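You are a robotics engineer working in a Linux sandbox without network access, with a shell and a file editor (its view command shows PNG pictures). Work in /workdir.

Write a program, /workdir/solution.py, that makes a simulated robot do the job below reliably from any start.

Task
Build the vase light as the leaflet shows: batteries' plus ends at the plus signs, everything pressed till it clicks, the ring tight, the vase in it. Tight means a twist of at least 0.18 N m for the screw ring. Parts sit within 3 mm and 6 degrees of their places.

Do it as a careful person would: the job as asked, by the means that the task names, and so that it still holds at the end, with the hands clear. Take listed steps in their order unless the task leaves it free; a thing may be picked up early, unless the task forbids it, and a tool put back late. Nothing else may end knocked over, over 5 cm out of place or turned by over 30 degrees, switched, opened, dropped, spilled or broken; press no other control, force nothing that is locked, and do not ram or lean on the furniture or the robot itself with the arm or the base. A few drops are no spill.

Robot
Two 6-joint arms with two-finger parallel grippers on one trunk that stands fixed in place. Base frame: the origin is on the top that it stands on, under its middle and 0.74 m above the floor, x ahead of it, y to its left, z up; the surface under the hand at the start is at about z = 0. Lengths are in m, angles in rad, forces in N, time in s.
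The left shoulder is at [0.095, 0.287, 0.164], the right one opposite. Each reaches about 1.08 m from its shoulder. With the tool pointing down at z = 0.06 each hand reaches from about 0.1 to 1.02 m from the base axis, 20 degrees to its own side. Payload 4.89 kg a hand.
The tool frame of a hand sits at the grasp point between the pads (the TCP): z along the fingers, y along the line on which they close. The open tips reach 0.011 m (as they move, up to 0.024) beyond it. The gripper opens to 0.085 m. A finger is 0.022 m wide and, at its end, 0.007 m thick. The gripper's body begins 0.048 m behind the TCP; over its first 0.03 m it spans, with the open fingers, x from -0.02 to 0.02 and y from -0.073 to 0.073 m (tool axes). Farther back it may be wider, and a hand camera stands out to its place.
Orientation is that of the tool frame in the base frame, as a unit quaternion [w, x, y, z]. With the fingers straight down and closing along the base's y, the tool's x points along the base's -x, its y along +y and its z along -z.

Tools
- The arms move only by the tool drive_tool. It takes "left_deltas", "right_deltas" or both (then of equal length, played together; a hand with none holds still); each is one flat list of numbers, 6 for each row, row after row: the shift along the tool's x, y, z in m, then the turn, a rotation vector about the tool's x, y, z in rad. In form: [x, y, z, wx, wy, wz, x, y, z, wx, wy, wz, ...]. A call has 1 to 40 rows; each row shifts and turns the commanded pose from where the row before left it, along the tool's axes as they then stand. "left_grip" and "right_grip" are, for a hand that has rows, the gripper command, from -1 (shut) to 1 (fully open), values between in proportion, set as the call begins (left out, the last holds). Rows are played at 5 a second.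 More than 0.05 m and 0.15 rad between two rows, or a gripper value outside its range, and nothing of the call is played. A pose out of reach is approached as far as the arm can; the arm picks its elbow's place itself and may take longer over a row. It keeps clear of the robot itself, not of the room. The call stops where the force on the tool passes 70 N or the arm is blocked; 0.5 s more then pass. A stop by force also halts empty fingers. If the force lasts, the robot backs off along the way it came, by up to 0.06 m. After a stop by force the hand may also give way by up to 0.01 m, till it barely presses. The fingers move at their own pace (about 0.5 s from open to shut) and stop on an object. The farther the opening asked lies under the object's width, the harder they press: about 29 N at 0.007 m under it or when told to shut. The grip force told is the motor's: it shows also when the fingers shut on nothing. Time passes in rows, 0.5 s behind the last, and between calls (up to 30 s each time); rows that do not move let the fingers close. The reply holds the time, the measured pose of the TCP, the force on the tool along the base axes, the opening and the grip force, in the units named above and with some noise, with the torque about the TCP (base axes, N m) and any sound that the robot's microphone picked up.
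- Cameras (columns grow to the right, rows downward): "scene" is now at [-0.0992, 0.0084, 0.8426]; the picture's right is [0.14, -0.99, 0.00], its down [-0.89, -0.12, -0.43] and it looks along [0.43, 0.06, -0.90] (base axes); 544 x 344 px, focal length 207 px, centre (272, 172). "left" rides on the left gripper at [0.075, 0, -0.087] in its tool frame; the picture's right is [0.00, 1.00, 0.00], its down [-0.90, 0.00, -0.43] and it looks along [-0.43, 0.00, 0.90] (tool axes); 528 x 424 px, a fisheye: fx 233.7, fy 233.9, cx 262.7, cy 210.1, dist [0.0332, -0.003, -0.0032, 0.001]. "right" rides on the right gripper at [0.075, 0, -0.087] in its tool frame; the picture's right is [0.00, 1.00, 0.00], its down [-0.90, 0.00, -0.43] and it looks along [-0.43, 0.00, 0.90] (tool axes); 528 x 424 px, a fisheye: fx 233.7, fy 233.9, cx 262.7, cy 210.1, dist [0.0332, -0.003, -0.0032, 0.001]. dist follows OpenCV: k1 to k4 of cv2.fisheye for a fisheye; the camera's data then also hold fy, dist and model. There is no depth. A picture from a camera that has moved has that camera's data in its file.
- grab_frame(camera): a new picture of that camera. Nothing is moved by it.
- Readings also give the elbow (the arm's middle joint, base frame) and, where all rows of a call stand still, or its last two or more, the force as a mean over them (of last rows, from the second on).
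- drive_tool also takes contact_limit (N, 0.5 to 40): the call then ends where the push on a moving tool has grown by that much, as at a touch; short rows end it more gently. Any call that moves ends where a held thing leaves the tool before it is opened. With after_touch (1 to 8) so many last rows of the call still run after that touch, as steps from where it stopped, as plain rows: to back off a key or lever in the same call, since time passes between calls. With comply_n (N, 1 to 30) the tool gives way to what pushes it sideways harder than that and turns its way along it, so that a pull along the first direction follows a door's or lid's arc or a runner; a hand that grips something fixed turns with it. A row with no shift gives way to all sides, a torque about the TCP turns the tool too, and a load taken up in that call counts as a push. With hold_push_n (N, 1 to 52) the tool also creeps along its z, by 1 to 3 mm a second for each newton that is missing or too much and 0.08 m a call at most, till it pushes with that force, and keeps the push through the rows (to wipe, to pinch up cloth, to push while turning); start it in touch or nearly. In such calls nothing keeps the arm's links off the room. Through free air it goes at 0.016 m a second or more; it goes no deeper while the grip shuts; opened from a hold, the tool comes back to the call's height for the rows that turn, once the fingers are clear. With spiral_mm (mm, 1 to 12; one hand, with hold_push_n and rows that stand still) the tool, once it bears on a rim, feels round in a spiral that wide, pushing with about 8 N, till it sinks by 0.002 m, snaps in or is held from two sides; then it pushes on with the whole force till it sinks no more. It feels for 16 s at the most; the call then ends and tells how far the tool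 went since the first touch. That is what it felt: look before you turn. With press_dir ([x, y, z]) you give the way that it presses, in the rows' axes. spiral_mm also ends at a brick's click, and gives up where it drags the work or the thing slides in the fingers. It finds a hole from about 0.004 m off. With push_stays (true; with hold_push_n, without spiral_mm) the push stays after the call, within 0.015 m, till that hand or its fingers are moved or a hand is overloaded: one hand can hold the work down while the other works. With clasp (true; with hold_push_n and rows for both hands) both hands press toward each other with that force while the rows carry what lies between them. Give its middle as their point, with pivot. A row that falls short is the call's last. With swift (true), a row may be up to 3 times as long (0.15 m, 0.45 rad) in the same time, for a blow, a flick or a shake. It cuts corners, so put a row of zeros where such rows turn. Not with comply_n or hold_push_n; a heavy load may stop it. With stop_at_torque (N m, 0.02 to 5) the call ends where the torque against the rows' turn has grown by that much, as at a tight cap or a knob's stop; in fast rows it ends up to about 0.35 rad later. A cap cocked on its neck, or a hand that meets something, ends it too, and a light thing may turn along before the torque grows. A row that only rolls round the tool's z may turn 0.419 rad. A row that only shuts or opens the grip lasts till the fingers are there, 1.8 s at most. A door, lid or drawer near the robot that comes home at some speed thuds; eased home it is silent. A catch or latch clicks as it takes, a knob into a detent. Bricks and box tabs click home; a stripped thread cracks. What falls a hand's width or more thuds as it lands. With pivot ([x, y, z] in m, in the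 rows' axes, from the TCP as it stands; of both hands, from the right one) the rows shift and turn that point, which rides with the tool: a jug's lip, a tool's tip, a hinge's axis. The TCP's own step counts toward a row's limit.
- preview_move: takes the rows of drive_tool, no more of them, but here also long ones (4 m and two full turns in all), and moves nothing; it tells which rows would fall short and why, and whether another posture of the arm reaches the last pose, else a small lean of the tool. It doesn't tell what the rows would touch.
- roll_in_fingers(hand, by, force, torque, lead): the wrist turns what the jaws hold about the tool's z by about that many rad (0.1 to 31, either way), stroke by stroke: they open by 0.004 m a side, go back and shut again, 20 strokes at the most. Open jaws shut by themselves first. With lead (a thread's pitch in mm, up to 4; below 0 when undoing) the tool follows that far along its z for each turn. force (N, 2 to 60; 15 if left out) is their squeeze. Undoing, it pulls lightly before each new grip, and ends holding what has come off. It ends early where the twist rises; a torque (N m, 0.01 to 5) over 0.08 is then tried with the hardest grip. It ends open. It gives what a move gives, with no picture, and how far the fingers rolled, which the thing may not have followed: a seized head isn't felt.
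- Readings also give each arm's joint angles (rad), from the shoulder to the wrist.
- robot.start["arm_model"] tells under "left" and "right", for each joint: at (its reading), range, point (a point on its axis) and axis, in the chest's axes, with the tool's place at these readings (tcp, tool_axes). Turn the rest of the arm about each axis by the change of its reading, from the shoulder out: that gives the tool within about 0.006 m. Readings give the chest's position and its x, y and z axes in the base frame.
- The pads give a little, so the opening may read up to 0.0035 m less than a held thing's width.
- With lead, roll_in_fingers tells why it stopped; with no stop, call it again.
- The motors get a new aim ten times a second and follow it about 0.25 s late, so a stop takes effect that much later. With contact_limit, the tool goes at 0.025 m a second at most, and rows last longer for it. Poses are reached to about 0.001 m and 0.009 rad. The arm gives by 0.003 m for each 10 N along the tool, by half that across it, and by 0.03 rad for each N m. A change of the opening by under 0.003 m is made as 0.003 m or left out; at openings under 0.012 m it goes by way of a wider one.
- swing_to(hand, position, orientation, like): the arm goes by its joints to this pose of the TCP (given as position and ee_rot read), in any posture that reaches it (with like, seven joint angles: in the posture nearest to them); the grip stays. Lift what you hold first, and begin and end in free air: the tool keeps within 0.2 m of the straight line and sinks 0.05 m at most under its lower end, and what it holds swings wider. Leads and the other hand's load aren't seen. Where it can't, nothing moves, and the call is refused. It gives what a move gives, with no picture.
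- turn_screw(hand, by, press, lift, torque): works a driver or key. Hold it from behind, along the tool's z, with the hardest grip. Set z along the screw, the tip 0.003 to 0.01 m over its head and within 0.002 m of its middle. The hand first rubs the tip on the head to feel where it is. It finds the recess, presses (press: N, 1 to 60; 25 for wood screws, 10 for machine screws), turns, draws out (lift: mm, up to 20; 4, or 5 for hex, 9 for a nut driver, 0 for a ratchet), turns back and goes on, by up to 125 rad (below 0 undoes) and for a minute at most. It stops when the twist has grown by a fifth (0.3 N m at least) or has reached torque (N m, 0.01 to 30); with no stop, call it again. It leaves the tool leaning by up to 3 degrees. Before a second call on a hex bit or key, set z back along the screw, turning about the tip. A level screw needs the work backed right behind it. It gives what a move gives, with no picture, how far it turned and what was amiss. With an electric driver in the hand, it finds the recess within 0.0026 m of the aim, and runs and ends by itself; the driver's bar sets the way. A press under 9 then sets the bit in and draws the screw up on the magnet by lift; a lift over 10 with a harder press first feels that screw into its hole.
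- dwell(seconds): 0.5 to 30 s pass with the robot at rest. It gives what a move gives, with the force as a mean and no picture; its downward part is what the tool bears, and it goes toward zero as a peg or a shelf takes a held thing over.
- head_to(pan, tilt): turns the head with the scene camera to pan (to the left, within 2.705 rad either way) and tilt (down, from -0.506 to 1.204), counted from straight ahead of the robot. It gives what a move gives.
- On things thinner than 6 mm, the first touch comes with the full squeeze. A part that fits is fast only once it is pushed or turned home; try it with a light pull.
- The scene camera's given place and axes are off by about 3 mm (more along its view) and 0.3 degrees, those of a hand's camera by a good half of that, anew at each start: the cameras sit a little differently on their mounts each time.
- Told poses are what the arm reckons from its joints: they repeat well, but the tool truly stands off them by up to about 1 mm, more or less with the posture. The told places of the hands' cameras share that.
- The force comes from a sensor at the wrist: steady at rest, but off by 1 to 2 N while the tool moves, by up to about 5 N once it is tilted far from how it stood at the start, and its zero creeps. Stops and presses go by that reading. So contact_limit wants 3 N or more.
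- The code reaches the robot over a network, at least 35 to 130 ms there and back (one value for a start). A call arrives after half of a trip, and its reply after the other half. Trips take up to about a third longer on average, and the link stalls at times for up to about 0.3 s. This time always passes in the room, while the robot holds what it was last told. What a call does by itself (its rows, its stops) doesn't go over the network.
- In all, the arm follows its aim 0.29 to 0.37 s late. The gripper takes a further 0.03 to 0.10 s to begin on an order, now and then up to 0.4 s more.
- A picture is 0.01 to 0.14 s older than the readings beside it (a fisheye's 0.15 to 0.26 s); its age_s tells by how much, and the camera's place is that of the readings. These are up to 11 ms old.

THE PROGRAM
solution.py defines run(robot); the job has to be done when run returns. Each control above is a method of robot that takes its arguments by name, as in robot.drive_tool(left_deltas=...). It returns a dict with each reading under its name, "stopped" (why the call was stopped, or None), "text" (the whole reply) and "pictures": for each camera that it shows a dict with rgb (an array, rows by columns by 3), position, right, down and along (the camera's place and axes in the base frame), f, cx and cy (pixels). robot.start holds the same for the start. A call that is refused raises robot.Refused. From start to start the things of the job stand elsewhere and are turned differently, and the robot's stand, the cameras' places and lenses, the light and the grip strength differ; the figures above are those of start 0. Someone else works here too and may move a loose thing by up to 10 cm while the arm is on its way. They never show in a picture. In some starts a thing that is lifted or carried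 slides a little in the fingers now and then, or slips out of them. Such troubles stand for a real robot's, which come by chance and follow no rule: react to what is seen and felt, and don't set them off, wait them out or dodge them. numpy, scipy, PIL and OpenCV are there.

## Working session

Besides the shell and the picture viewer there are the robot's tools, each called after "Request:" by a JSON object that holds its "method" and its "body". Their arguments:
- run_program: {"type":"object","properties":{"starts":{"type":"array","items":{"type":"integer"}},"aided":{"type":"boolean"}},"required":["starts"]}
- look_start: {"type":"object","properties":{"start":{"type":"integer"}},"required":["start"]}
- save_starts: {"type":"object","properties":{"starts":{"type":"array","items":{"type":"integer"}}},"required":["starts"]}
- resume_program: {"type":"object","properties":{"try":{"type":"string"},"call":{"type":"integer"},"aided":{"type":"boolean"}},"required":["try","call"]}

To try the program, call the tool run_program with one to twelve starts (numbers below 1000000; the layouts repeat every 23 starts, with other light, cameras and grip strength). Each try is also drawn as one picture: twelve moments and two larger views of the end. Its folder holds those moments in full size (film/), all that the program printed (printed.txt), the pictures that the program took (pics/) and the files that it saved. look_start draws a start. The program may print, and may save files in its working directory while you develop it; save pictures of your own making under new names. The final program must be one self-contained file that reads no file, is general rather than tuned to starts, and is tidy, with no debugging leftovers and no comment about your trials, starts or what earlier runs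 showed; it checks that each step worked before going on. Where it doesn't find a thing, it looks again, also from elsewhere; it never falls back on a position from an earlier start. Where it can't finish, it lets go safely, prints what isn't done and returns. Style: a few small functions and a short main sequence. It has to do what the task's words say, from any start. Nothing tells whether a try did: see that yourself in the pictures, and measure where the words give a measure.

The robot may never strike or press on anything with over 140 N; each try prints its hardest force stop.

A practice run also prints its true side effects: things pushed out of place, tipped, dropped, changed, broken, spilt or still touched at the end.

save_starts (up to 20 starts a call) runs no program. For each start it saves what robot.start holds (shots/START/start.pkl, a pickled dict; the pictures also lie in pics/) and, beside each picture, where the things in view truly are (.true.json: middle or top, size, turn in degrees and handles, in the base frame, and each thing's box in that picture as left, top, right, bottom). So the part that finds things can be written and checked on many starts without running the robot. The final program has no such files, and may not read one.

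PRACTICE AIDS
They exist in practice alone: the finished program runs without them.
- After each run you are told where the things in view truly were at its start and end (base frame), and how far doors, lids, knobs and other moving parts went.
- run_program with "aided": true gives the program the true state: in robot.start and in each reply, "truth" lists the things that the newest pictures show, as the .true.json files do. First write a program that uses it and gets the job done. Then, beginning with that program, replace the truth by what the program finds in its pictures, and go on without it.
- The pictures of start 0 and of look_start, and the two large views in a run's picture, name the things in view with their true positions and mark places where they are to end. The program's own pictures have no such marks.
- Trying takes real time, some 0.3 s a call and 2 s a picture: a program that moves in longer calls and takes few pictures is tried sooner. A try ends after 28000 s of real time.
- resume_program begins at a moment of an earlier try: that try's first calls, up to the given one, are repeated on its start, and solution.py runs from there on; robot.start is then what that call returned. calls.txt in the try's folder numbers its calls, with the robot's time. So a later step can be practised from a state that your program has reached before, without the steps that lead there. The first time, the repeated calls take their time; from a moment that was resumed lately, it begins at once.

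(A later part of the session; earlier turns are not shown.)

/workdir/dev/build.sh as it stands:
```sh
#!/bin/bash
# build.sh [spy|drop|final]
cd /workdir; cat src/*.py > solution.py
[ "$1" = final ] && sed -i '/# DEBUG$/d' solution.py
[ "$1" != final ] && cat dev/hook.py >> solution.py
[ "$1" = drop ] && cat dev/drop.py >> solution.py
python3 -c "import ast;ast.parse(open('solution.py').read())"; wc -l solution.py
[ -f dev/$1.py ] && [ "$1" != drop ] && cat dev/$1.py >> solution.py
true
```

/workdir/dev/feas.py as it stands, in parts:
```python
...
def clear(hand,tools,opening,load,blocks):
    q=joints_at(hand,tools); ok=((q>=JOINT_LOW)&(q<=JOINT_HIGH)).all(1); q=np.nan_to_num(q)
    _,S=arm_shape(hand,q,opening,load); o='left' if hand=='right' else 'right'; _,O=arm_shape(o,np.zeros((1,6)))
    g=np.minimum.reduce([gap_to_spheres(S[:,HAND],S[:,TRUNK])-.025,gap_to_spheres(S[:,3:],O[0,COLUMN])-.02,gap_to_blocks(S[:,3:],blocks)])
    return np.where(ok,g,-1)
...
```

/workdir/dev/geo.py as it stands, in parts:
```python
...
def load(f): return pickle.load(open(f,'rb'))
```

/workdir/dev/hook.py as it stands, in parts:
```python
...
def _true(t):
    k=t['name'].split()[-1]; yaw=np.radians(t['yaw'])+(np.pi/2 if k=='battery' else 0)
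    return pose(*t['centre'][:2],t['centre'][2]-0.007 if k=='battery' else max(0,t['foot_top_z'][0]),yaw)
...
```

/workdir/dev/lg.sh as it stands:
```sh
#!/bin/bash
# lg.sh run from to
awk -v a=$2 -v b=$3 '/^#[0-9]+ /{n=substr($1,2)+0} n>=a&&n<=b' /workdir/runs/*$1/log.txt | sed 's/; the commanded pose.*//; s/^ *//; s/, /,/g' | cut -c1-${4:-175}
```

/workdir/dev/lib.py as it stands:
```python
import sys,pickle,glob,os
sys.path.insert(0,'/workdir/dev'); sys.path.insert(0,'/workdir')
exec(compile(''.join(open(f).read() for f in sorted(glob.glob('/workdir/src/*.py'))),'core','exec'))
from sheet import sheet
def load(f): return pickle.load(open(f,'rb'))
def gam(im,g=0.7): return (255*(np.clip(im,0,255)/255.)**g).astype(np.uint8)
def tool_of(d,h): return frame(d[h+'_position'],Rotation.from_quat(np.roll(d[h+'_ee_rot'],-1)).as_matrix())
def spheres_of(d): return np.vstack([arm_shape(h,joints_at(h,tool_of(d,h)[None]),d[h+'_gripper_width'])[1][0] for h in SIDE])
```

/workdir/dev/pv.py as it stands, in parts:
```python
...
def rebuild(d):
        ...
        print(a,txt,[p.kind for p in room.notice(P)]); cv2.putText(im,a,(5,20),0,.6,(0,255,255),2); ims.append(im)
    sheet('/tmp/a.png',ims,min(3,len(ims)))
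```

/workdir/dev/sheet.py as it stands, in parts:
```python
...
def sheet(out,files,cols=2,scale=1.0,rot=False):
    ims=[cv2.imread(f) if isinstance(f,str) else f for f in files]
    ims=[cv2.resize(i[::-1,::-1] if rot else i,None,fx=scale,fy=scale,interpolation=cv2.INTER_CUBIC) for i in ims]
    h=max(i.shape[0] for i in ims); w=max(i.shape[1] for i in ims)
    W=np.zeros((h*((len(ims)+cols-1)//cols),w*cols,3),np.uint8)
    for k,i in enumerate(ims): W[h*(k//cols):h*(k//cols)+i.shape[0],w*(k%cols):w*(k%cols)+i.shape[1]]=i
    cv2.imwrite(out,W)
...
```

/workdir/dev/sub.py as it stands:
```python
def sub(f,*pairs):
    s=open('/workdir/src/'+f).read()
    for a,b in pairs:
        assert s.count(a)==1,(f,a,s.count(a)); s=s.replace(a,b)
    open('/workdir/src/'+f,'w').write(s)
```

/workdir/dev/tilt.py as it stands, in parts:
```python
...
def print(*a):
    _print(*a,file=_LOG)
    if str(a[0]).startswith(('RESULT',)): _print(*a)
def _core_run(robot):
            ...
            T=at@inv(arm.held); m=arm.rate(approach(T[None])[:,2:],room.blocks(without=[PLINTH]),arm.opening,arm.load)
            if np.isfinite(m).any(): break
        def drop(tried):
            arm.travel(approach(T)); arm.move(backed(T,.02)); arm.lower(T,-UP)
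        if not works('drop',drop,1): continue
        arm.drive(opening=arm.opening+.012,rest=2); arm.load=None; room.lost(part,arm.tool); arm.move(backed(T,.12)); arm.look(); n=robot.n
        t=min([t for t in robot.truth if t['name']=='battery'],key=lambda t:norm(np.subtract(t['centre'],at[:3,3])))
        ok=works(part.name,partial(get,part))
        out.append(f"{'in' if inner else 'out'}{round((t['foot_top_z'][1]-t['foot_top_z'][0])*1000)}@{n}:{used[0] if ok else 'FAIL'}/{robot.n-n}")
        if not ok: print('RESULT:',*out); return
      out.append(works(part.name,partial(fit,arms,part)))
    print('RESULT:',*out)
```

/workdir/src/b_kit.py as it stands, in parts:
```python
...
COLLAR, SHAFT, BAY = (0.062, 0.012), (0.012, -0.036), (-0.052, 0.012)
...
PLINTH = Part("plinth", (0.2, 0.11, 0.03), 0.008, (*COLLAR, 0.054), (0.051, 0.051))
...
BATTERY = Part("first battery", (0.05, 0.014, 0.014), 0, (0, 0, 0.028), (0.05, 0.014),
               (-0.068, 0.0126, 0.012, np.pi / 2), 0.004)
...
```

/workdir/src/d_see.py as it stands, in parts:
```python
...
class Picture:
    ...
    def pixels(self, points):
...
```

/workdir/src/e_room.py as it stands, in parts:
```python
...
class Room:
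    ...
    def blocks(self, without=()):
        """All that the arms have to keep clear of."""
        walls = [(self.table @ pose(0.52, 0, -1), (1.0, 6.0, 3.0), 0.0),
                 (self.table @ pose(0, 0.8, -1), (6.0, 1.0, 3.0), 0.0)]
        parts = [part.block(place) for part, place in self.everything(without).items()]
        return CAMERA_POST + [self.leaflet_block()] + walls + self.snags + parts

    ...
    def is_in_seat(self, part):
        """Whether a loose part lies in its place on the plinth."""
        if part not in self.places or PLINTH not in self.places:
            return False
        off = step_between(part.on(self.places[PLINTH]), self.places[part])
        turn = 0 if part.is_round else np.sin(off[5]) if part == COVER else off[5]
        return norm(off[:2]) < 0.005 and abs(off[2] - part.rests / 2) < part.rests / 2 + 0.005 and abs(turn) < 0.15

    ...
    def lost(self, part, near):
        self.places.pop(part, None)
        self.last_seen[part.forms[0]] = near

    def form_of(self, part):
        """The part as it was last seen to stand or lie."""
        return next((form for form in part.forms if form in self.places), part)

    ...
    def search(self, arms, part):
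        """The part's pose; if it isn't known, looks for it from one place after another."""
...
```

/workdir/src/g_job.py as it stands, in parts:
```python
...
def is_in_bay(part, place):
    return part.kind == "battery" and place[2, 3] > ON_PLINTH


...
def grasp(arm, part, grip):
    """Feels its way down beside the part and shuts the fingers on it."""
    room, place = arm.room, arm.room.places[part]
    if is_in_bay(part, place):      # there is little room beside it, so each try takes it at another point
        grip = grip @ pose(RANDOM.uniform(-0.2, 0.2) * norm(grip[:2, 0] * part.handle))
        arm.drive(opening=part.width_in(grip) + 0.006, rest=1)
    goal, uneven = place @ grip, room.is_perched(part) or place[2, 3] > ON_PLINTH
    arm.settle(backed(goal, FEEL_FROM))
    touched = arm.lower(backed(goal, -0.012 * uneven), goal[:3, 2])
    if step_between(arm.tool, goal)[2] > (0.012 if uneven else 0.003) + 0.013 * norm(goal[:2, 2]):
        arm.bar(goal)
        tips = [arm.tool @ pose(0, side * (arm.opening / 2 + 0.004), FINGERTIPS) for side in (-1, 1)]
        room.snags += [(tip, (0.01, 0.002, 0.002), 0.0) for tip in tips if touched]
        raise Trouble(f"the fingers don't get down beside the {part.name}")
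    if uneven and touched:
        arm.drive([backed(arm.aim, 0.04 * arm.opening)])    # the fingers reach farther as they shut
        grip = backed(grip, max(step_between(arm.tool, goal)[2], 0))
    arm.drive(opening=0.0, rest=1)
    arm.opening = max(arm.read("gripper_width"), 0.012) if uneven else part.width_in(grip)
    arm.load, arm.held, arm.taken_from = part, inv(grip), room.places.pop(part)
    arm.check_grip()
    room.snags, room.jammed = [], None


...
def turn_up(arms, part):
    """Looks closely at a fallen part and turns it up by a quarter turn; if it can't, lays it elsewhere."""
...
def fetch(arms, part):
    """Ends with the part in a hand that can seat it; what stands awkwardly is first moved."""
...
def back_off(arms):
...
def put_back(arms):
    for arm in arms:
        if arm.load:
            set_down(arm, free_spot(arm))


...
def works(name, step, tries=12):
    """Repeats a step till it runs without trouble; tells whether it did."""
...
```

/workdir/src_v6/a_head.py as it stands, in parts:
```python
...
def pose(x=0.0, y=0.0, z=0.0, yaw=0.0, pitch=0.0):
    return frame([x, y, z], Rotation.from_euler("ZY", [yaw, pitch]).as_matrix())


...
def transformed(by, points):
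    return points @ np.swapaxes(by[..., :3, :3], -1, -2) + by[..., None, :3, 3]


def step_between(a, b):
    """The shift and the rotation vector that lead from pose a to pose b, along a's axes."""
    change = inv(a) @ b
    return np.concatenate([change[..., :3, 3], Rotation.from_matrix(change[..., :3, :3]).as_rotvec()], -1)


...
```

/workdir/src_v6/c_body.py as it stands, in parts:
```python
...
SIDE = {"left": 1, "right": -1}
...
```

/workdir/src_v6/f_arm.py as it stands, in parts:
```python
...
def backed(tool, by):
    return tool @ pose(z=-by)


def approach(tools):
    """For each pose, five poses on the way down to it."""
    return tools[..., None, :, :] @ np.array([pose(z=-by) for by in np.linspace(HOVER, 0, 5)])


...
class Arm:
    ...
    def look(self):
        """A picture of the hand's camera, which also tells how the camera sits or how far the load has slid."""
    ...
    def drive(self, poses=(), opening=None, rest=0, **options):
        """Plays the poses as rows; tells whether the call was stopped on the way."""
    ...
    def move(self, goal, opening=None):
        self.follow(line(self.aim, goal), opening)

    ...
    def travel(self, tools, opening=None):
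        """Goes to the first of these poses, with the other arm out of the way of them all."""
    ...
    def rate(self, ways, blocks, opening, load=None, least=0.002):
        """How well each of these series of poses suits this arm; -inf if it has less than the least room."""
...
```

Request:
{"method": "run_program", "body": {"starts": [339,322,335,332], "aided": true}}

```text
start 339: the program ran to its end; ended at 539 s after 303 calls; force stops 0; side effects: none; picture: runs/058_start339/film.png
truly, at the start (base frame, m): walnut plinth middle [0.3, 0.429, 0.021], turned -95.0 degrees; diffuser cap middle [0.253, 0.23, 0.008], turned -14.0 degrees; orange bud vase middle [0.231, 0.102, 0.058], turned 38.0 degrees; battery middle [0.633, 0.516, 0.015], turned -141.0 degrees; battery middle [0.598, 0.489, 0.015], turned -141.0 degrees; battery cover middle [0.528, 0.612, 0.01], turned -14.0 degrees; lamp puck middle [0.126, 0.043, 0.012], turned 116.0 degrees; screw ring middle [0.152, 0.184, 0.016], turned 21.0 degrees; dimmer knob middle [0.657, 0.64, 0.009], turned -123.0 degrees; leaflet middle [0.521, 0.032, 0.133], turned -117.0 degrees
truly, at the end (base frame, m): walnut plinth middle [0.3, 0.381, 0.021], turned -110.0 degrees; diffuser cap middle [0.253, 0.23, 0.008], turned -14.0 degrees; orange bud vase middle [0.231, 0.102, 0.058], turned 38.0 degrees; battery middle [0.334, 0.441, 0.019], turned -109.0 degrees; battery middle [0.323, 0.411, 0.019], turned -109.0 degrees; battery cover middle [0.528, 0.612, 0.01], turned -14.0 degrees; lamp puck middle [0.126, 0.043, 0.012], turned 116.0 degrees; screw ring middle [0.152, 0.184, 0.016], turned 21.0 degrees; dimmer knob middle [0.658, 0.637, 0.009], turned -125.0 degrees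; leaflet middle [0.521, 0.032, 0.133], turned -117.0 degrees; cell holder middle [0.617, 0.503, 0.006], turned -141.0 degrees
RESULT: out16@24:0/39 out51@69:2/32 in43@107:1/46 True out16@201:0/13 out16@220:0/14 in25@240:0/35 True

start 322: the program ran to its end; ended at 608 s after 325 calls; force stops 0; side effects: none; picture: runs/058_start322/film.png
truly, at the start (base frame, m): walnut plinth middle [0.187, 0.051, 0.021], turned 93.0 degrees; diffuser cap middle [0.28, -0.123, 0.008], turned -128.0 degrees; orange bud vase middle [0.368, -0.207, 0.058], turned -107.0 degrees; battery middle [0.446, 0.343, 0.015], turned -104.0 degrees; battery middle [0.436, 0.301, 0.015], turned -104.0 degrees; battery cover middle [0.319, 0.299, 0.01], turned 30.0 degrees; lamp puck middle [0.416, -0.083, 0.012], turned 98.0 degrees; screw ring middle [0.186, -0.12, 0.016], turned -94.0 degrees; dimmer knob middle [0.123, 0.259, 0.009], turned -167.0 degrees; cell holder middle [0.441, 0.323, 0.006], turned -104.0 degrees; leaflet middle [0.608, -0.11, 0.133], turned -94.0 degrees
truly, at the end (base frame, m): walnut plinth middle [0.186, 0.051, 0.021], turned 92.0 degrees; diffuser cap middle [0.28, -0.123, 0.008], turned -128.0 degrees; orange bud vase middle [0.368, -0.207, 0.058], turned -107.0 degrees; battery middle [0.177, -0.018, 0.019], turned -87.0 degrees; battery middle [0.176, 0.014, 0.019], turned 92.0 degrees; battery cover middle [0.319, 0.299, 0.01], turned 30.0 degrees; lamp puck middle [0.416, -0.083, 0.012], turned 98.0 degrees; screw ring middle [0.186, -0.12, 0.016], turned -94.0 degrees; dimmer knob middle [0.123, 0.259, 0.009], turned -167.0 degrees; cell holder middle [0.441, 0.323, 0.006], turned -104.0 degrees
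RESULT: out19@24:0/33 out52@63:1/31 in42@100:1/40 True out50@188:1/29 out53@223:1/34 in28@263:0/34 True

start 335: the program ran to its end; ended at 759 s after 460 calls; force stops 1, the hardest at 70 N; side effects: none; picture: runs/058_start335/film.png
truly, at the start (base frame, m): walnut plinth middle [0.355, 0.337, 0.021], turned -117.0 degrees; diffuser cap middle [0.16, 0.228, 0.008], turned -71.0 degrees; orange bud vase middle [0.242, 0.04, 0.058], turned 70.0 degrees; battery middle [0.609, 0.427, 0.015], turned -145.0 degrees; battery middle [0.573, 0.402, 0.015], turned -145.0 degrees; battery cover middle [0.347, 0.581, 0.01], turned -54.0 degrees; lamp puck middle [0.21, 0.262, 0.012], turned 140.0 degrees; screw ring middle [0.073, 0.169, 0.016], turned -25.0 degrees; dimmer knob middle [0.585, 0.555, 0.009], turned -80.0 degrees; leaflet middle [0.522, 0.027, 0.133], turned -121.0 degrees; cell holder middle [0.592, 0.415, 0.006], turned -145.0 degrees
truly, at the end (base frame, m): walnut plinth middle [0.359, 0.345, 0.021], turned -101.0 degrees; diffuser cap middle [0.16, 0.228, 0.008], turned -71.0 degrees; orange bud vase middle [0.242, 0.04, 0.058], turned 70.0 degrees; battery middle [0.378, 0.379, 0.019], turned 80.0 degrees; battery middle [0.384, 0.41, 0.019], turned -101.0 degrees; battery cover middle [0.347, 0.582, 0.01], turned -54.0 degrees; lamp puck middle [0.21, 0.262, 0.012], turned 140.0 degrees; screw ring middle [0.073, 0.169, 0.016], turned -25.0 degrees; dimmer knob middle [0.585, 0.555, 0.009], turned -80.0 degrees; cell holder middle [0.592, 0.415, 0.006], turned -145.0 degrees; leaflet middle [0.522, 0.027, 0.133], turned -121.0 degrees
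RESULT: out52@25:2/35 out18@66:0/14 in20@86:10/176 True out50@320:1/34 out20@360:0/30 in42@396:1/36 True

start 332: the program ran to its end; ended at 449 s after 288 calls; force stops 1, the hardest at 70 N; side effects: vl cell0 is still touched; picture: runs/058_start332/film.png
truly, at the start (base frame, m): walnut plinth middle [0.397, 0.303, 0.021], turned 16.0 degrees; diffuser cap middle [0.194, 0.365, 0.008], turned -25.0 degrees; orange bud vase middle [0.282, 0.136, 0.058], turned -24.0 degrees; battery middle [0.618, 0.395, 0.015], turned -144.0 degrees; battery middle [0.582, 0.37, 0.015], turned -144.0 degrees; battery cover middle [0.612, 0.56, 0.01], turned 152.0 degrees; lamp puck middle [0.032, 0.125, 0.012], turned 8.0 degrees; screw ring middle [0.089, 0.273, 0.016], turned -88.0 degrees; dimmer knob middle [0.301, 0.503, 0.009], turned -23.0 degrees; leaflet middle [0.525, -0.01, 0.133], turned -132.0 degrees; cell holder middle [0.601, 0.383, 0.006], turned -144.0 degrees
truly, at the end (base frame, m): walnut plinth middle [0.401, 0.303, 0.021], turned 16.0 degrees; diffuser cap middle [0.194, 0.365, 0.008], turned -25.0 degrees; orange bud vase middle [0.282, 0.136, 0.058], turned -24.0 degrees; battery middle [0.348, 0.303, 0.019], turned -89.0 degrees; battery middle [0.582, 0.37, 0.015], turned -144.0 degrees; battery cover middle [0.612, 0.56, 0.01], turned 152.0 degrees; lamp puck middle [0.032, 0.125, 0.012], turned 8.0 degrees; screw ring middle [0.089, 0.273, 0.016], turned -88.0 degrees; dimmer knob middle [0.301, 0.503, 0.009], turned -23.0 degrees; cell holder middle [0.601, 0.383, 0.006], turned -144.0 degrees; leaflet middle [0.525, -0.01, 0.133], turned -132.0 degrees
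RESULT: out49@23:1/38 out18@67:0/33 in20@106:FAIL/182
```

```bash
cd /workdir; bash dev/lg.sh 058_start332 104 190 150 | grep -v "move<settle\|rise<back\|travel<\|move<home" | cut -c1-150 | head -110
```

```text
#104 t184 r  n2 [0.3196,0.2725,0.0586] F [0.0,0.5,-0.1] w 0.0257 0.1
#105 t186 r move n5 [0.3197,0.2726,0.179] F [-0.1,0.4,-0.2] w 0.0257 0.1
#106 pic right first battery []
#109 pic right first battery ['look_at','search','get']
seen bat(0.7 0.3 -0.3d) pli(0.6 0.4 0.1d) vas(0.0 -0.9) puc(1.2 1.2) cap(1.5 0.4) rin(-1.4 6.9) bat+NEW[0.344 0.302 0.021](-0.1 0.6 179.5d)
#111 pic right first battery ['home_in','come_over','take']
seen bat(0.5 0.8 -0.1d) pli(0.2 0.5 0.1d) vas(-0.4 1.1) cap(0.9 0.2) bat(-0.1 1.1 -180.0d) rin(-1.0 7.2)
#113 pic right first battery ['home_in','come_over','take']
seen pli(-0.1 0.0 0.1d) cap(1.2 -0.1) bat(-0.0 0.5 -179.7d)
#115 t198 r grasp<take<fetch n1 [0.3443,0.3006,0.0887] F [-0.6,-0.3,-0.1] w 0.0561 0.1
#119 t205 r feel<lower<grasp n16 [0.3436,0.3009,0.0421] F [-0.1,0.9,0.7] w 0.0554 0.1 stopped in row 15 (right hand): the force on the tool changed by
#120 t206 r feel<lower<grasp n4 [0.3436,0.3012,0.0413] F [-0.1,0.5,0.2] w 0.0554 0.0 stopped in row 3 (right hand): the force on the tool changed by a
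#121 t207 r grasp<take<fetch n1 [0.3434,0.3009,0.0442] F [-0.2,0.4,-0.2] w 0.0561 0.0
#122 t209 r grasp<take<fetch n1 [0.343,0.3016,0.0498] F [-2.0,-0.1,10.8] w 0.0 32.2
first battery: the first battery is not in the fingers
#125 pic right first battery ['look_at','search','get']
seen bat(0.9 0.5 -0.2d) pli(0.3 0.3 0.1d) vas(-0.2 0.4) cap(1.4 0.3) rin(-1.1 8.1) bat+NEW[0.346 0.302 0.021](-0.1 1.3 179.9d)
#127 pic right first battery ['home_in','come_over','take']
seen bat(0.7 0.3 -0.6d) pli(-0.1 0.7 -0.0d) vas(-0.7 0.9) cap(0.6 0.9) bat(-0.5 1.7 179.8d) rin(-1.8 6.6)
#129 pic right first battery ['home_in','come_over','take']
seen pli(-0.5 0.3 -0.0d) cap(1.0 0.5) bat(-0.4 0.7 179.4d)
#131 t220 r grasp<take<fetch n1 [0.3459,0.3013,0.0875] F [0.1,0.3,0.3] w 0.0564 0.0
#135 t228 r feel<lower<grasp n16 [0.3459,0.3029,0.0435] F [-1.1,0.2,1.5] w 0.0564 0.1 stopped in row 14 (right hand): the force on the tool changed by
#136 t229 r feel<lower<grasp n5 [0.3459,0.3029,0.0435] F [-1.1,0.8,1.3] w 0.0564 0.1 stopped in row 3 (right hand): the force on the tool changed by a
#137 t230 r grasp<take<fetch n1 [0.3459,0.3026,0.0454] F [-0.2,0.2,0.2] w 0.0564 0.0
#138 t231 r grasp<take<fetch n1 [0.3448,0.3039,0.0498] F [-4.1,-1.7,8.5] w 0.0 31.6
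first battery: the first battery is not in the fingers
#141 pic right first battery ['look_at','search','get']
seen bat(0.8 0.4 -0.2d) pli(0.8 0.4 0.0d) vas(-0.4 1.1) cap(0.7 0.5) rin(-1.2 7.3) bat+NEW[0.347 0.302 0.021](-0.8 2.2 -179.4d)
#143 pic right first battery ['home_in','come_over','take']
seen bat(0.6 0.1 -0.2d) pli(0.5 0.2 0.0d) vas(-0.7 1.4) cap(0.9 0.4) bat(-1.0 2.0 -179.4d) rin(-1.4 7.0)
#145 pic right first battery ['home_in','come_over','take']
seen pli(0.2 -0.1 -0.0d) cap(1.2 0.2) bat(-0.9 1.1 -179.2d)
#147 t242 r grasp<take<fetch n1 [0.3467,0.3008,0.088] F [-0.4,-0.3,-0.6] w 0.0564 0.0
#149 t247 r feel<lower<grasp n16 [0.3476,0.3032,0.0434] F [-0.7,0.2,1.6] w 0.0564 0.0 stopped in row 14 (right hand): the force on the tool changed by
#150 t248 r feel<lower<grasp n5 [0.3476,0.3032,0.0433] F [-0.8,0.1,1.3] w 0.0564 0.0 stopped in row 3 (right hand): the force on the tool changed by a
#151 t249 r grasp<take<fetch n1 [0.3474,0.3033,0.0453] F [-0.6,-0.3,-0.6] w 0.0564 0.1
#152 t251 r grasp<take<fetch n1 [0.3478,0.3035,0.0496] F [-2.6,-2.8,9.6] w 0.0 31.7
first battery: the first battery is not in the fingers
#155 pic right first battery ['look_at','search','get']
seen bat(0.1 -0.4 0.0d) pli(-0.6 0.6 0.1d) vas(-0.6 1.2) cap(1.0 -0.1) rin(-0.8 7.3) bat+NEW[0.348 0.302 0.021](-0.4 1.2 -179.9d)
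#157 pic right first battery ['home_in','come_over','take']
seen kno(0.1 0.3) pli(-0.9 0.4 -0.0d) vas(-0.7 0.8) bat(-0.8 0.2 -179.9d) cap(0.8 0.3)
#159 pic right first battery ['home_in','come_over','take']
seen pli(-1.1 -0.0 0.3d) bat(-0.6 -0.1 -179.8d)
#161 t264 r grasp<take<fetch n1 [0.3476,0.3009,0.0876] F [0.2,0.5,-0.1] w 0.0201 0.0
#163 t269 r feel<lower<grasp n16 [0.35,0.3005,0.043] F [0.6,0.8,1.8] w 0.0201 0.1 stopped in row 14 (right hand): the force on the tool changed by as 
#164 t270 r feel<lower<grasp n5 [0.35,0.3005,0.043] F [0.3,0.8,2.0] w 0.0201 0.1 stopped in row 3 (right hand): the force on the tool changed by as mu
#165 t271 r grasp<take<fetch n1 [0.3499,0.3006,0.044] F [0.5,0.4,0.6] w 0.0201 0.0
#166 t272 r grasp<take<fetch n1 [0.3504,0.301,0.0495] F [0.0,0.0,5.5] w 0.0 31.5 stops so far: 1,the hardest at 70 N stopped in row 1 (right hand): th
first battery: the first battery is not in the fingers
#169 pic right first battery ['look_at','search','get']
seen cov(-0.4 -0.0 -179.9d) bat(0.1 -0.2 0.1d) pli(-0.5 0.5 0.1d) vas(-0.7 -0.2) puc(1.6 1.0) cap(1.3 0.4) rin(-1.7 7.2) bat+NEW[0.348 0.302 0.021](-0
#171 pic right first battery ['home_in','come_over','take']
seen bat(0.5 0.4 -0.0d) pli(-0.6 0.4 0.1d) vas(-0.3 1.1) cap(1.1 0.2) rin(-0.9 6.8) bat(0.0 1.5 -179.7d)
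#173 pic right first battery ['home_in','come_over','take']
seen pli(-0.5 0.4 0.0d) cap(1.2 0.3) bat(-0.0 1.0 179.3d)
#175 t285 r grasp<take<fetch n1 [0.3479,0.3011,0.0887] F [0.0,0.3,-0.5] w 0.0561 0.1 stops so far: 1,the hardest at 70 N
#179 t292 r feel<lower<grasp n16 [0.3486,0.3025,0.0475] F [0.4,0.9,0.1] w 0.0561 0.1 stops so far: 1,the hardest at 70 N stopped in row 13 (right hand
#180 t293 r feel<lower<grasp n6 [0.3489,0.303,0.0484] F [0.5,-0.1,2.6] w 0.0561 0.5 stops so far: 1,the hardest at 70 N stopped in row 3 (right hand):
#181 t294 r grasp<take<fetch n1 [0.3489,0.303,0.0499] F [0.3,0.3,0.3] w 0.0561 0.1 stops so far: 1,the hardest at 70 N
#182 t295 r grasp<take<fetch n1 [0.3489,0.3029,0.0501] F [0.7,0.5,0.7] w 0.0 33.1 stops so far: 1,the hardest at 70 N
first battery: the first battery is not in the fingers
#185 pic right first battery ['look_at','search','get']
seen bat(0.2 0.0 0.3d) pli(-0.5 0.8 -0.0d) vas(-0.7 -0.2) cap(0.7 0.3) rin(-1.6 7.5) bat+NEW[0.348 0.302 0.022](-0.8 1.9 179.6d)
#187 pic right first battery ['home_in','come_over','take']
seen bat(1.0 0.2 0.0d) pli(-0.4 0.3 -0.0d) vas(-0.6 0.8) cap(1.3 0.6) bat(-0.7 1.6 179.8d) rin(-1.4 7.7)
#189 pic right first battery ['home_in','come_over','take']
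seen pli(-0.3 0.3 -0.1d) cap(1.5 0.7) bat(-0.7 1.2 178.6d)
```

```bash
cd /workdir/dev; ls ../runs/058_start332/*.pkl | tr '\n' ' ' | sed 's#../runs/058_start332/##g' | cut -c1-700
```

```text
p003.pkl p005.pkl p007.pkl p010.pkl p012.pkl p023.pkl p026.pkl p028.pkl p030.pkl p044.pkl p046.pkl p048.pkl p050.pkl p052.pkl p054.pkl p067.pkl p070.pkl p074.pkl p076.pkl p091.pkl p093.pkl p106.pkl p109.pkl p111.pkl p113.pkl p125.pkl p127.pkl p129.pkl p141.pkl p143.pkl p145.pkl p155.pkl p157.pkl p159.pkl p169.pkl p171.pkl p173.pkl p185.pkl p187.pkl p189.pkl p199.pkl p201.pkl p203.pkl p213.pkl p215.pkl p217.pkl p227.pkl p229.pkl p231.pkl p243.pkl p245.pkl p247.pkl p259.pkl p261.pkl p263.pkl p275.pkl p277.pkl p279.pkl 
```

```bash
cd /workdir/dev; cat > t2.py <<'E'
from pv import *
ims=[]
for r,n in [(332,113),(332,129),(332,189),(332,279),(335,93),(335,107)]:
    fs=sorted(glob.glob(f'/workdir/runs/058_start{r}/p*.pkl')); f=min(fs,key=lambda f:abs(int(f[-7:-4])-n))
    d=load(f); room,arm=rebuild(d); P=arm.look(); pl=room.places[PLINTH]
    c=P.pixels((pl@pose(*BAY,.03))[None,:3,3])[0].astype(int)
    im=gam(P.shot['rgb'])[:,:,::-1]; im=np.pad(im,((90,90),(90,90),(0,0)))[c[1]:c[1]+180,c[0]:c[0]+180]
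    ims.append(cv2.resize(im,None,fx=2.8,fy=2.8,interpolation=cv2.INTER_CUBIC))
    for t in d['truth']:
        if t['name']=='battery' and norm(np.subtract(t['centre'],pl[:3,3]))<.12: print(f[-8:],(transformed(inv(pl),np.array([t['centre']]))*1000).round(1),t['foot_top_z'],t['tilt'],t['yaw'])
sheet('/tmp/a.png',ims,3)
E
python3 t2.py
```

```text
p113.pkl [[-51.6  12.2  19. ]] [0.009, 0.029] 125 -97.0
p129.pkl [[-50.4  11.7  19. ]] [0.009, 0.029] 124 -96.0
p189.pkl [[-50.4  11.1  19. ]] [0.011, 0.027] 101 -98.0
p279.pkl [[-50.6  12.   19. ]] [0.011, 0.027] 101 -96.0
p093.pkl [[-61.5  13.2  19. ]] [0.009, 0.029] 51 179.0
p107.pkl [[-61.2  12.2  19. ]] [0.009, 0.029] 56 179.0
```

View /tmp/a.png

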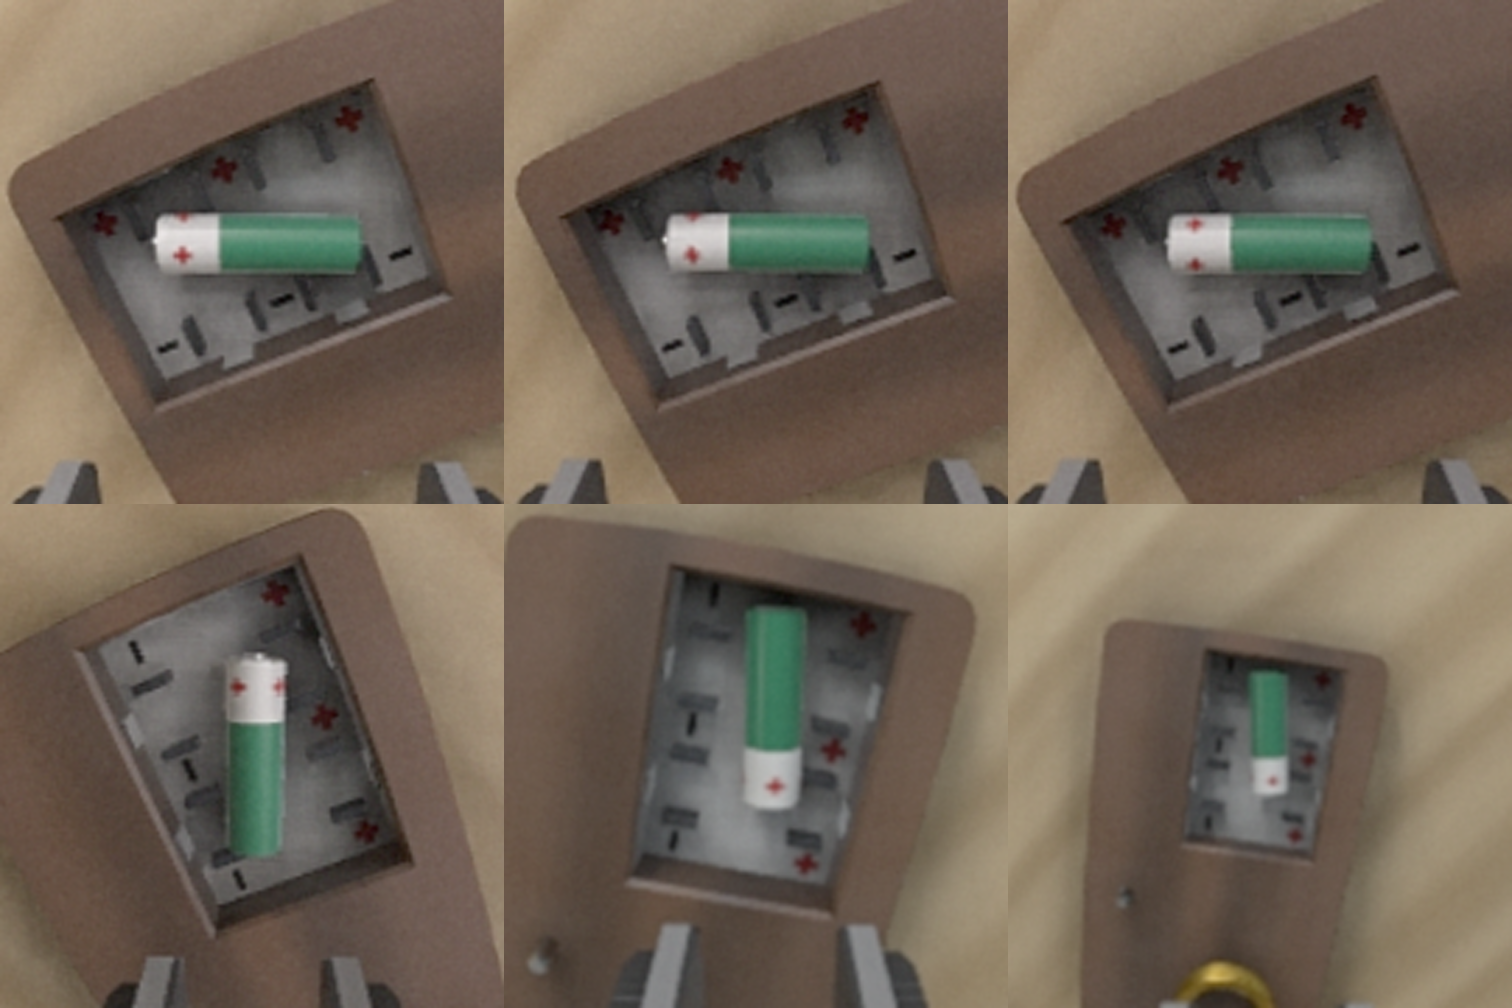

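```bash
cd /workdir/dev; cat bat.py; cat > bay.py <<'E'

# ---- practice only: leaves the first battery lengthwise in the bay
def print(*a):
    _print(*a,file=_LOG)
    if str(a[0]).startswith(('RESULT',)): _print(*a)
def _core_run(robot):
    room = Room(robot)
    room.arms = arms = [Arm(robot, hand, room) for hand in SIDE]
    arms[0].other, arms[1].other = arms[1], arms[0]
    works("survey", room.survey)
    R=np.random.default_rng(int(np.asarray(robot.start['pictures']['scene']['rgb'])[:50].sum()))
    used=[0]; out=[]; part=BATTERY
    def get(part,tried):
        used[0]=tried
        if tried%4==3: room.snags.clear(); room.barred.clear()
        back_off(arms); put_back(arms)
        for _ in range(6):
            if room.form_of(part).tipped: turn_up(arms, room.form_of(part))
        room.search(arms,PLINTH); room.search(arms,part)
        if not room.is_in_seat(part): fetch(arms,part)
    for k in range(5):
        if not any(a.load for a in arms) and not works(part.name,partial(get,part)): print('RESULT: failed after slip',*out); return
        if not any(a.load for a in arms): break
        arm=[a for a in arms if a.load][0]; pl=room.search(arms,PLINTH)
        for _ in range(200):
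            at=pl@pose(*BAY)@pose(R.uniform(-.012,.012),R.uniform(-.004,.004),.03,np.pi*R.integers(2)+R.uniform(-.6,.6))
            T=at@inv(arm.held); m=arm.rate(approach(T[None])[:,2:],room.blocks(without=[PLINTH]),arm.opening,arm.load)
            if np.isfinite(m).any(): break
        def drop(tried):
            arm.travel(approach(T)); arm.move(T)
        if not works('drop',drop,1): continue
        arm.drive(opening=arm.opening+.012,rest=2); arm.load=None; room.lost(part,arm.tool); arm.move(backed(T,.12)); arm.look(); n=robot.n
        t=min([t for t in robot.truth if t['name']=='battery'],key=lambda t:norm(np.subtract(t['centre'],at[:3,3])))
        s=step_between(pl@pose(*BAY),_true(t))
        ok=works(part.name,partial(get,part))
        out.append(f"({s[0]*1000:.0f},{s[1]*1000:.0f},z{t['centre'][2]*1000:.0f},{(np.degrees(s[5])+90)%180-90:.0f}d)@{n}:{used[0] if ok else 'FAIL'}/{robot.n-n}")
        if not ok: break
    print('RESULT:',*out)
E
cat > /tmp/e.py <<'E'
import sys; sys.path.insert(0,'/workdir/dev')
from sub import sub
sub('g_job.py',("""        arm.drive([backed(arm.aim, 0.04 * arm.opening)])    # the fingers reach farther as they shut
""","""        if not is_in_bay(part, place):      # the fingers reach farther as they shut
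            arm.drive([backed(arm.aim, 0.04 * arm.opening)])
"""))
E
python3 /tmp/e.py; cd ..; bash dev/build.sh bay
```

```text
# ---- practice only: drops batteries over the holder and over the bay
def print(*a): _print(*a,file=_LOG)
def _core_run(robot):
    room = Room(robot)
    room.arms = arms = [Arm(robot, hand, room) for hand in SIDE]
    arms[0].other, arms[1].other = arms[1], arms[0]
    works("survey", room.survey)
    R=np.random.default_rng(int(np.asarray(robot.start['pictures']['scene']['rgb'])[:50].sum()))
    used=[0]; out=[]
    def holder(): return [a for a in arms if a.load][0]
    def get(part,tried):
        used[0]=tried
        if tried%4==3: room.snags.clear(); room.barred.clear()
        back_off(arms); put_back(arms); room.search(arms,PLINTH); room.search(arms,part)
        if not room.is_in_seat(part): fetch(arms,part)
    def fall(arm,part,poses):
        k=R.integers(1,len(poses)); w=arm.opening
        arm.drive(poses[:k]); z=arm.aim[2,3]; arm.drive(poses[k:k+4],w+.008,rest=1); arm.drive(poses[k+4:],0.0,rest=1)
        arm.load=None; room.lost(part,arm.tool); print('DROP: ',part.name,round(z,3),robot.n)
        ok=works(part.name,partial(get,part)); print('RESULT: ',ok,used[0],robot.n); out.append(str(used[0]) if ok else 'FAIL'); return ok
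    def body():
        for part in STEPS[:2]:
            if not works('get',partial(get,part)): return
            arm=holder(); T=arm.taken_from@inv(arm.held)
            if works('go',lambda t:(arm.travel(approach(T)),arm.move(backed(T,.02))),1) and not fall(arm,part,line(arm.aim,backed(T,HOVER),.02)): return
            out.append('|')
            for k in range(4):
                if not any(a.load for a in arms): works('get',partial(get,part))
                if not any(a.load for a in arms): out.append('seat'); break
                arm=holder(); T=part.on(room.places[PLINTH])@inv(arm.held)
                if not works('go',lambda t:arm.travel(approach(T)),1): continue
                if not fall(arm,part,line(arm.aim,backed(T,.03)@pose(R.normal(0,.015)),.02)): return
            def fit_(t): used[0]=t; fit(arms,part,t)
            print('FIT: ',robot.n); ok=works(part.name,fit_); out.append('fit'+(str(used[0]) if ok else 'FAIL'))
            if not ok: return
        room.look_at(arms,room.places[PLINTH])
    body(); _print(*out)
1770 solution.py
```

Request:
{"method": "run_program", "body": {"starts": [332,335,324,326], "aided": true}}

```text
start 332: the program ran to its end; ended at 408 s after 270 calls; force stops 3, the hardest at 70 N; side effects: vl cell0 is still touched; picture: runs/059_start332/film.png
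truly, at the start (base frame, m): walnut plinth middle [0.397, 0.303, 0.021], turned 16.0 degrees; diffuser cap middle [0.194, 0.365, 0.008], turned -25.0 degrees; orange bud vase middle [0.282, 0.136, 0.058], turned -24.0 degrees; battery middle [0.618, 0.395, 0.015], turned -144.0 degrees; battery middle [0.582, 0.37, 0.015], turned -144.0 degrees; battery cover middle [0.612, 0.56, 0.01], turned 152.0 degrees; lamp puck middle [0.032, 0.125, 0.012], turned 8.0 degrees; screw ring middle [0.089, 0.273, 0.016], turned -88.0 degrees; dimmer knob middle [0.301, 0.503, 0.009], turned -23.0 degrees; leaflet middle [0.525, -0.01, 0.133], turned -132.0 degrees; cell holder middle [0.601, 0.383, 0.006], turned -144.0 degrees
truly, at the end (base frame, m): walnut plinth middle [0.397, 0.303, 0.021], turned 16.0 degrees; diffuser cap middle [0.194, 0.365, 0.008], turned -25.0 degrees; orange bud vase middle [0.282, 0.136, 0.058], turned -24.0 degrees; battery middle [0.357, 0.304, 0.019], turned -74.0 degrees; battery middle [0.582, 0.37, 0.015], turned -144.0 degrees; battery cover middle [0.612, 0.56, 0.01], turned 152.0 degrees; lamp puck middle [0.032, 0.125, 0.012], turned 8.0 degrees; screw ring middle [0.089, 0.273, 0.016], turned -88.0 degrees; dimmer knob middle [0.301, 0.503, 0.009], turned -23.0 degrees; cell holder middle [0.601, 0.383, 0.006], turned -144.0 degrees; leaflet middle [0.525, -0.01, 0.133], turned -132.0 degrees; corner post middle [-0.057, -0.106, 0.054], turned -135.0 degrees
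RESULT: (-5,1,z19,-0d)@24:3/77 (-5,-1,z19,4d)@106:FAIL/164

start 335: the program ran to its end; ended at 392 s after 245 calls; force stops 1, the hardest at 70 N; side effects: none; picture: runs/059_start335/film.png
truly, at the start (base frame, m): walnut plinth middle [0.355, 0.337, 0.021], turned -117.0 degrees; diffuser cap middle [0.16, 0.228, 0.008], turned -71.0 degrees; orange bud vase middle [0.242, 0.04, 0.058], turned 70.0 degrees; battery middle [0.609, 0.427, 0.015], turned -145.0 degrees; battery middle [0.573, 0.402, 0.015], turned -145.0 degrees; battery cover middle [0.347, 0.581, 0.01], turned -54.0 degrees; lamp puck middle [0.21, 0.262, 0.012], turned 140.0 degrees; screw ring middle [0.073, 0.169, 0.016], turned -25.0 degrees; dimmer knob middle [0.585, 0.555, 0.009], turned -80.0 degrees; leaflet middle [0.522, 0.027, 0.133], turned -121.0 degrees; cell holder middle [0.592, 0.415, 0.006], turned -145.0 degrees
truly, at the end (base frame, m): walnut plinth middle [0.356, 0.338, 0.021], turned -117.0 degrees; diffuser cap middle [0.16, 0.228, 0.008], turned -71.0 degrees; orange bud vase middle [0.242, 0.04, 0.058], turned 70.0 degrees; battery middle [0.609, 0.427, 0.015], turned -145.0 degrees; battery middle [0.384, 0.366, 0.019], turned -28.0 degrees; battery cover middle [0.347, 0.581, 0.01], turned -54.0 degrees; lamp puck middle [0.21, 0.262, 0.012], turned 140.0 degrees; screw ring middle [0.073, 0.169, 0.016], turned -25.0 degrees; dimmer knob middle [0.585, 0.555, 0.009], turned -80.0 degrees; leaflet middle [0.522, 0.027, 0.133], turned -121.0 degrees; cell holder middle [0.592, 0.415, 0.006], turned -145.0 degrees
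RESULT: (-6,-1,z19,-3d)@25:1/44 (-2,-1,z19,3d)@74:FAIL/171

start 324: the program ran to its end; ended at 826 s after 543 calls; force stops 1, the hardest at 70 N; side effects: vl cell1 is still touched; picture: runs/059_start324/film.png
truly, at the start (base frame, m): walnut plinth middle [0.179, -0.071, 0.021], turned -161.0 degrees; diffuser cap middle [0.162, -0.364, 0.008], turned 15.0 degrees; orange bud vase middle [0.355, -0.116, 0.058], turned -180.0 degrees; battery middle [0.214, 0.216, 0.015], turned -82.0 degrees; battery middle [0.22, 0.172, 0.015], turned -82.0 degrees; battery cover middle [0.326, 0.136, 0.01], turned 167.0 degrees; lamp puck middle [0.33, -0.3, 0.012], turned -126.0 degrees; screw ring middle [0.314, -0.369, 0.016], turned -177.0 degrees; leaflet middle [0.559, -0.285, 0.133], turned -78.0 degrees
truly, at the end (base frame, m): walnut plinth middle [0.179, -0.071, 0.021], turned -161.0 degrees; diffuser cap middle [0.162, -0.364, 0.008], turned 15.0 degrees; orange bud vase middle [0.355, -0.116, 0.058], turned -180.0 degrees; battery middle [0.214, 0.216, 0.015], turned -82.0 degrees; battery middle [0.288, -0.184, 0.157], turned 172.0 degrees; battery cover middle [0.326, 0.136, 0.01], turned 167.0 degrees; lamp puck middle [0.33, -0.3, 0.012], turned -126.0 degrees; screw ring middle [0.314, -0.369, 0.016], turned -177.0 degrees; dimmer knob middle [0.078, 0.289, 0.009], turned 45.0 degrees; leaflet middle [0.559, -0.285, 0.133], turned -78.0 degrees; dome nut middle [0.208, -0.725, 0.009], turned -90.0 degrees; dome nut middle [0.208, -0.67, 0.009], turned -90.0 degrees; corner post middle [0.285, -0.715, 0.054], turned -90.0 degrees; corner post middle [0.285, -0.665, 0.054], turned -90.0 degrees; dome nut middle [0.208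, -0.615, 0.009], turned -90.0 degrees; corner post middle [0.285, -0.565, 0.054], turned -90.0 degrees
RESULT: (-4,5,z19,-6d)@22:1/45 (-8,-3,z19,-6d)@72:8/150 (-3,2,z19,-7d)@227:4/100 (2,-2,z19,1d)@332:3/79 (-9,-6,z19,1d)@416:7/127

start 326: the program ran to its end; ended at 510 s after 314 calls; force stops 0; side effects: vl cell0 is still touched; picture: runs/059_start326/film.png
truly, at the start (base frame, m): walnut plinth middle [0.248, -0.095, 0.021], turned -21.0 degrees; diffuser cap middle [0.414, -0.172, 0.008], turned 26.0 degrees; orange bud vase middle [0.393, -0.352, 0.058], turned 9.0 degrees; battery middle [0.217, 0.249, 0.015], turned -97.0 degrees; battery middle [0.212, 0.205, 0.015], turned -97.0 degrees; battery cover middle [0.2, 0.428, 0.01], turned -87.0 degrees; lamp puck middle [0.211, 0.053, 0.012], turned -147.0 degrees; screw ring middle [0.05, -0.129, 0.016], turned -169.0 degrees; dimmer knob middle [0.325, 0.402, 0.009], turned -62.0 degrees; leaflet middle [0.634, -0.122, 0.133], turned -99.0 degrees
truly, at the end (base frame, m): walnut plinth middle [0.248, -0.095, 0.021], turned -21.0 degrees; diffuser cap middle [0.414, -0.172, 0.008], turned 26.0 degrees; orange bud vase middle [0.393, -0.352, 0.058], turned 9.0 degrees; battery middle [0.125, 0.039, 0.157], turned 76.0 degrees; battery middle [0.212, 0.205, 0.015], turned -97.0 degrees; battery cover middle [0.2, 0.428, 0.01], turned -87.0 degrees; lamp puck middle [0.211, 0.053, 0.012], turned -147.0 degrees; screw ring middle [0.05, -0.129, 0.016], turned -169.0 degrees; dimmer knob middle [0.325, 0.402, 0.009], turned -62.0 degrees; cell holder middle [0.215, 0.228, 0.006], turned -97.0 degrees
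RESULT: (-12,-3,z19,-2d)@24:1/45 (8,-3,z19,7d)@74:0/32 (-2,-3,z19,-13d)@111:1/46 (3,4,z19,0d)@162:6/115 (-12,1,z19,5d)@282:0/32
```

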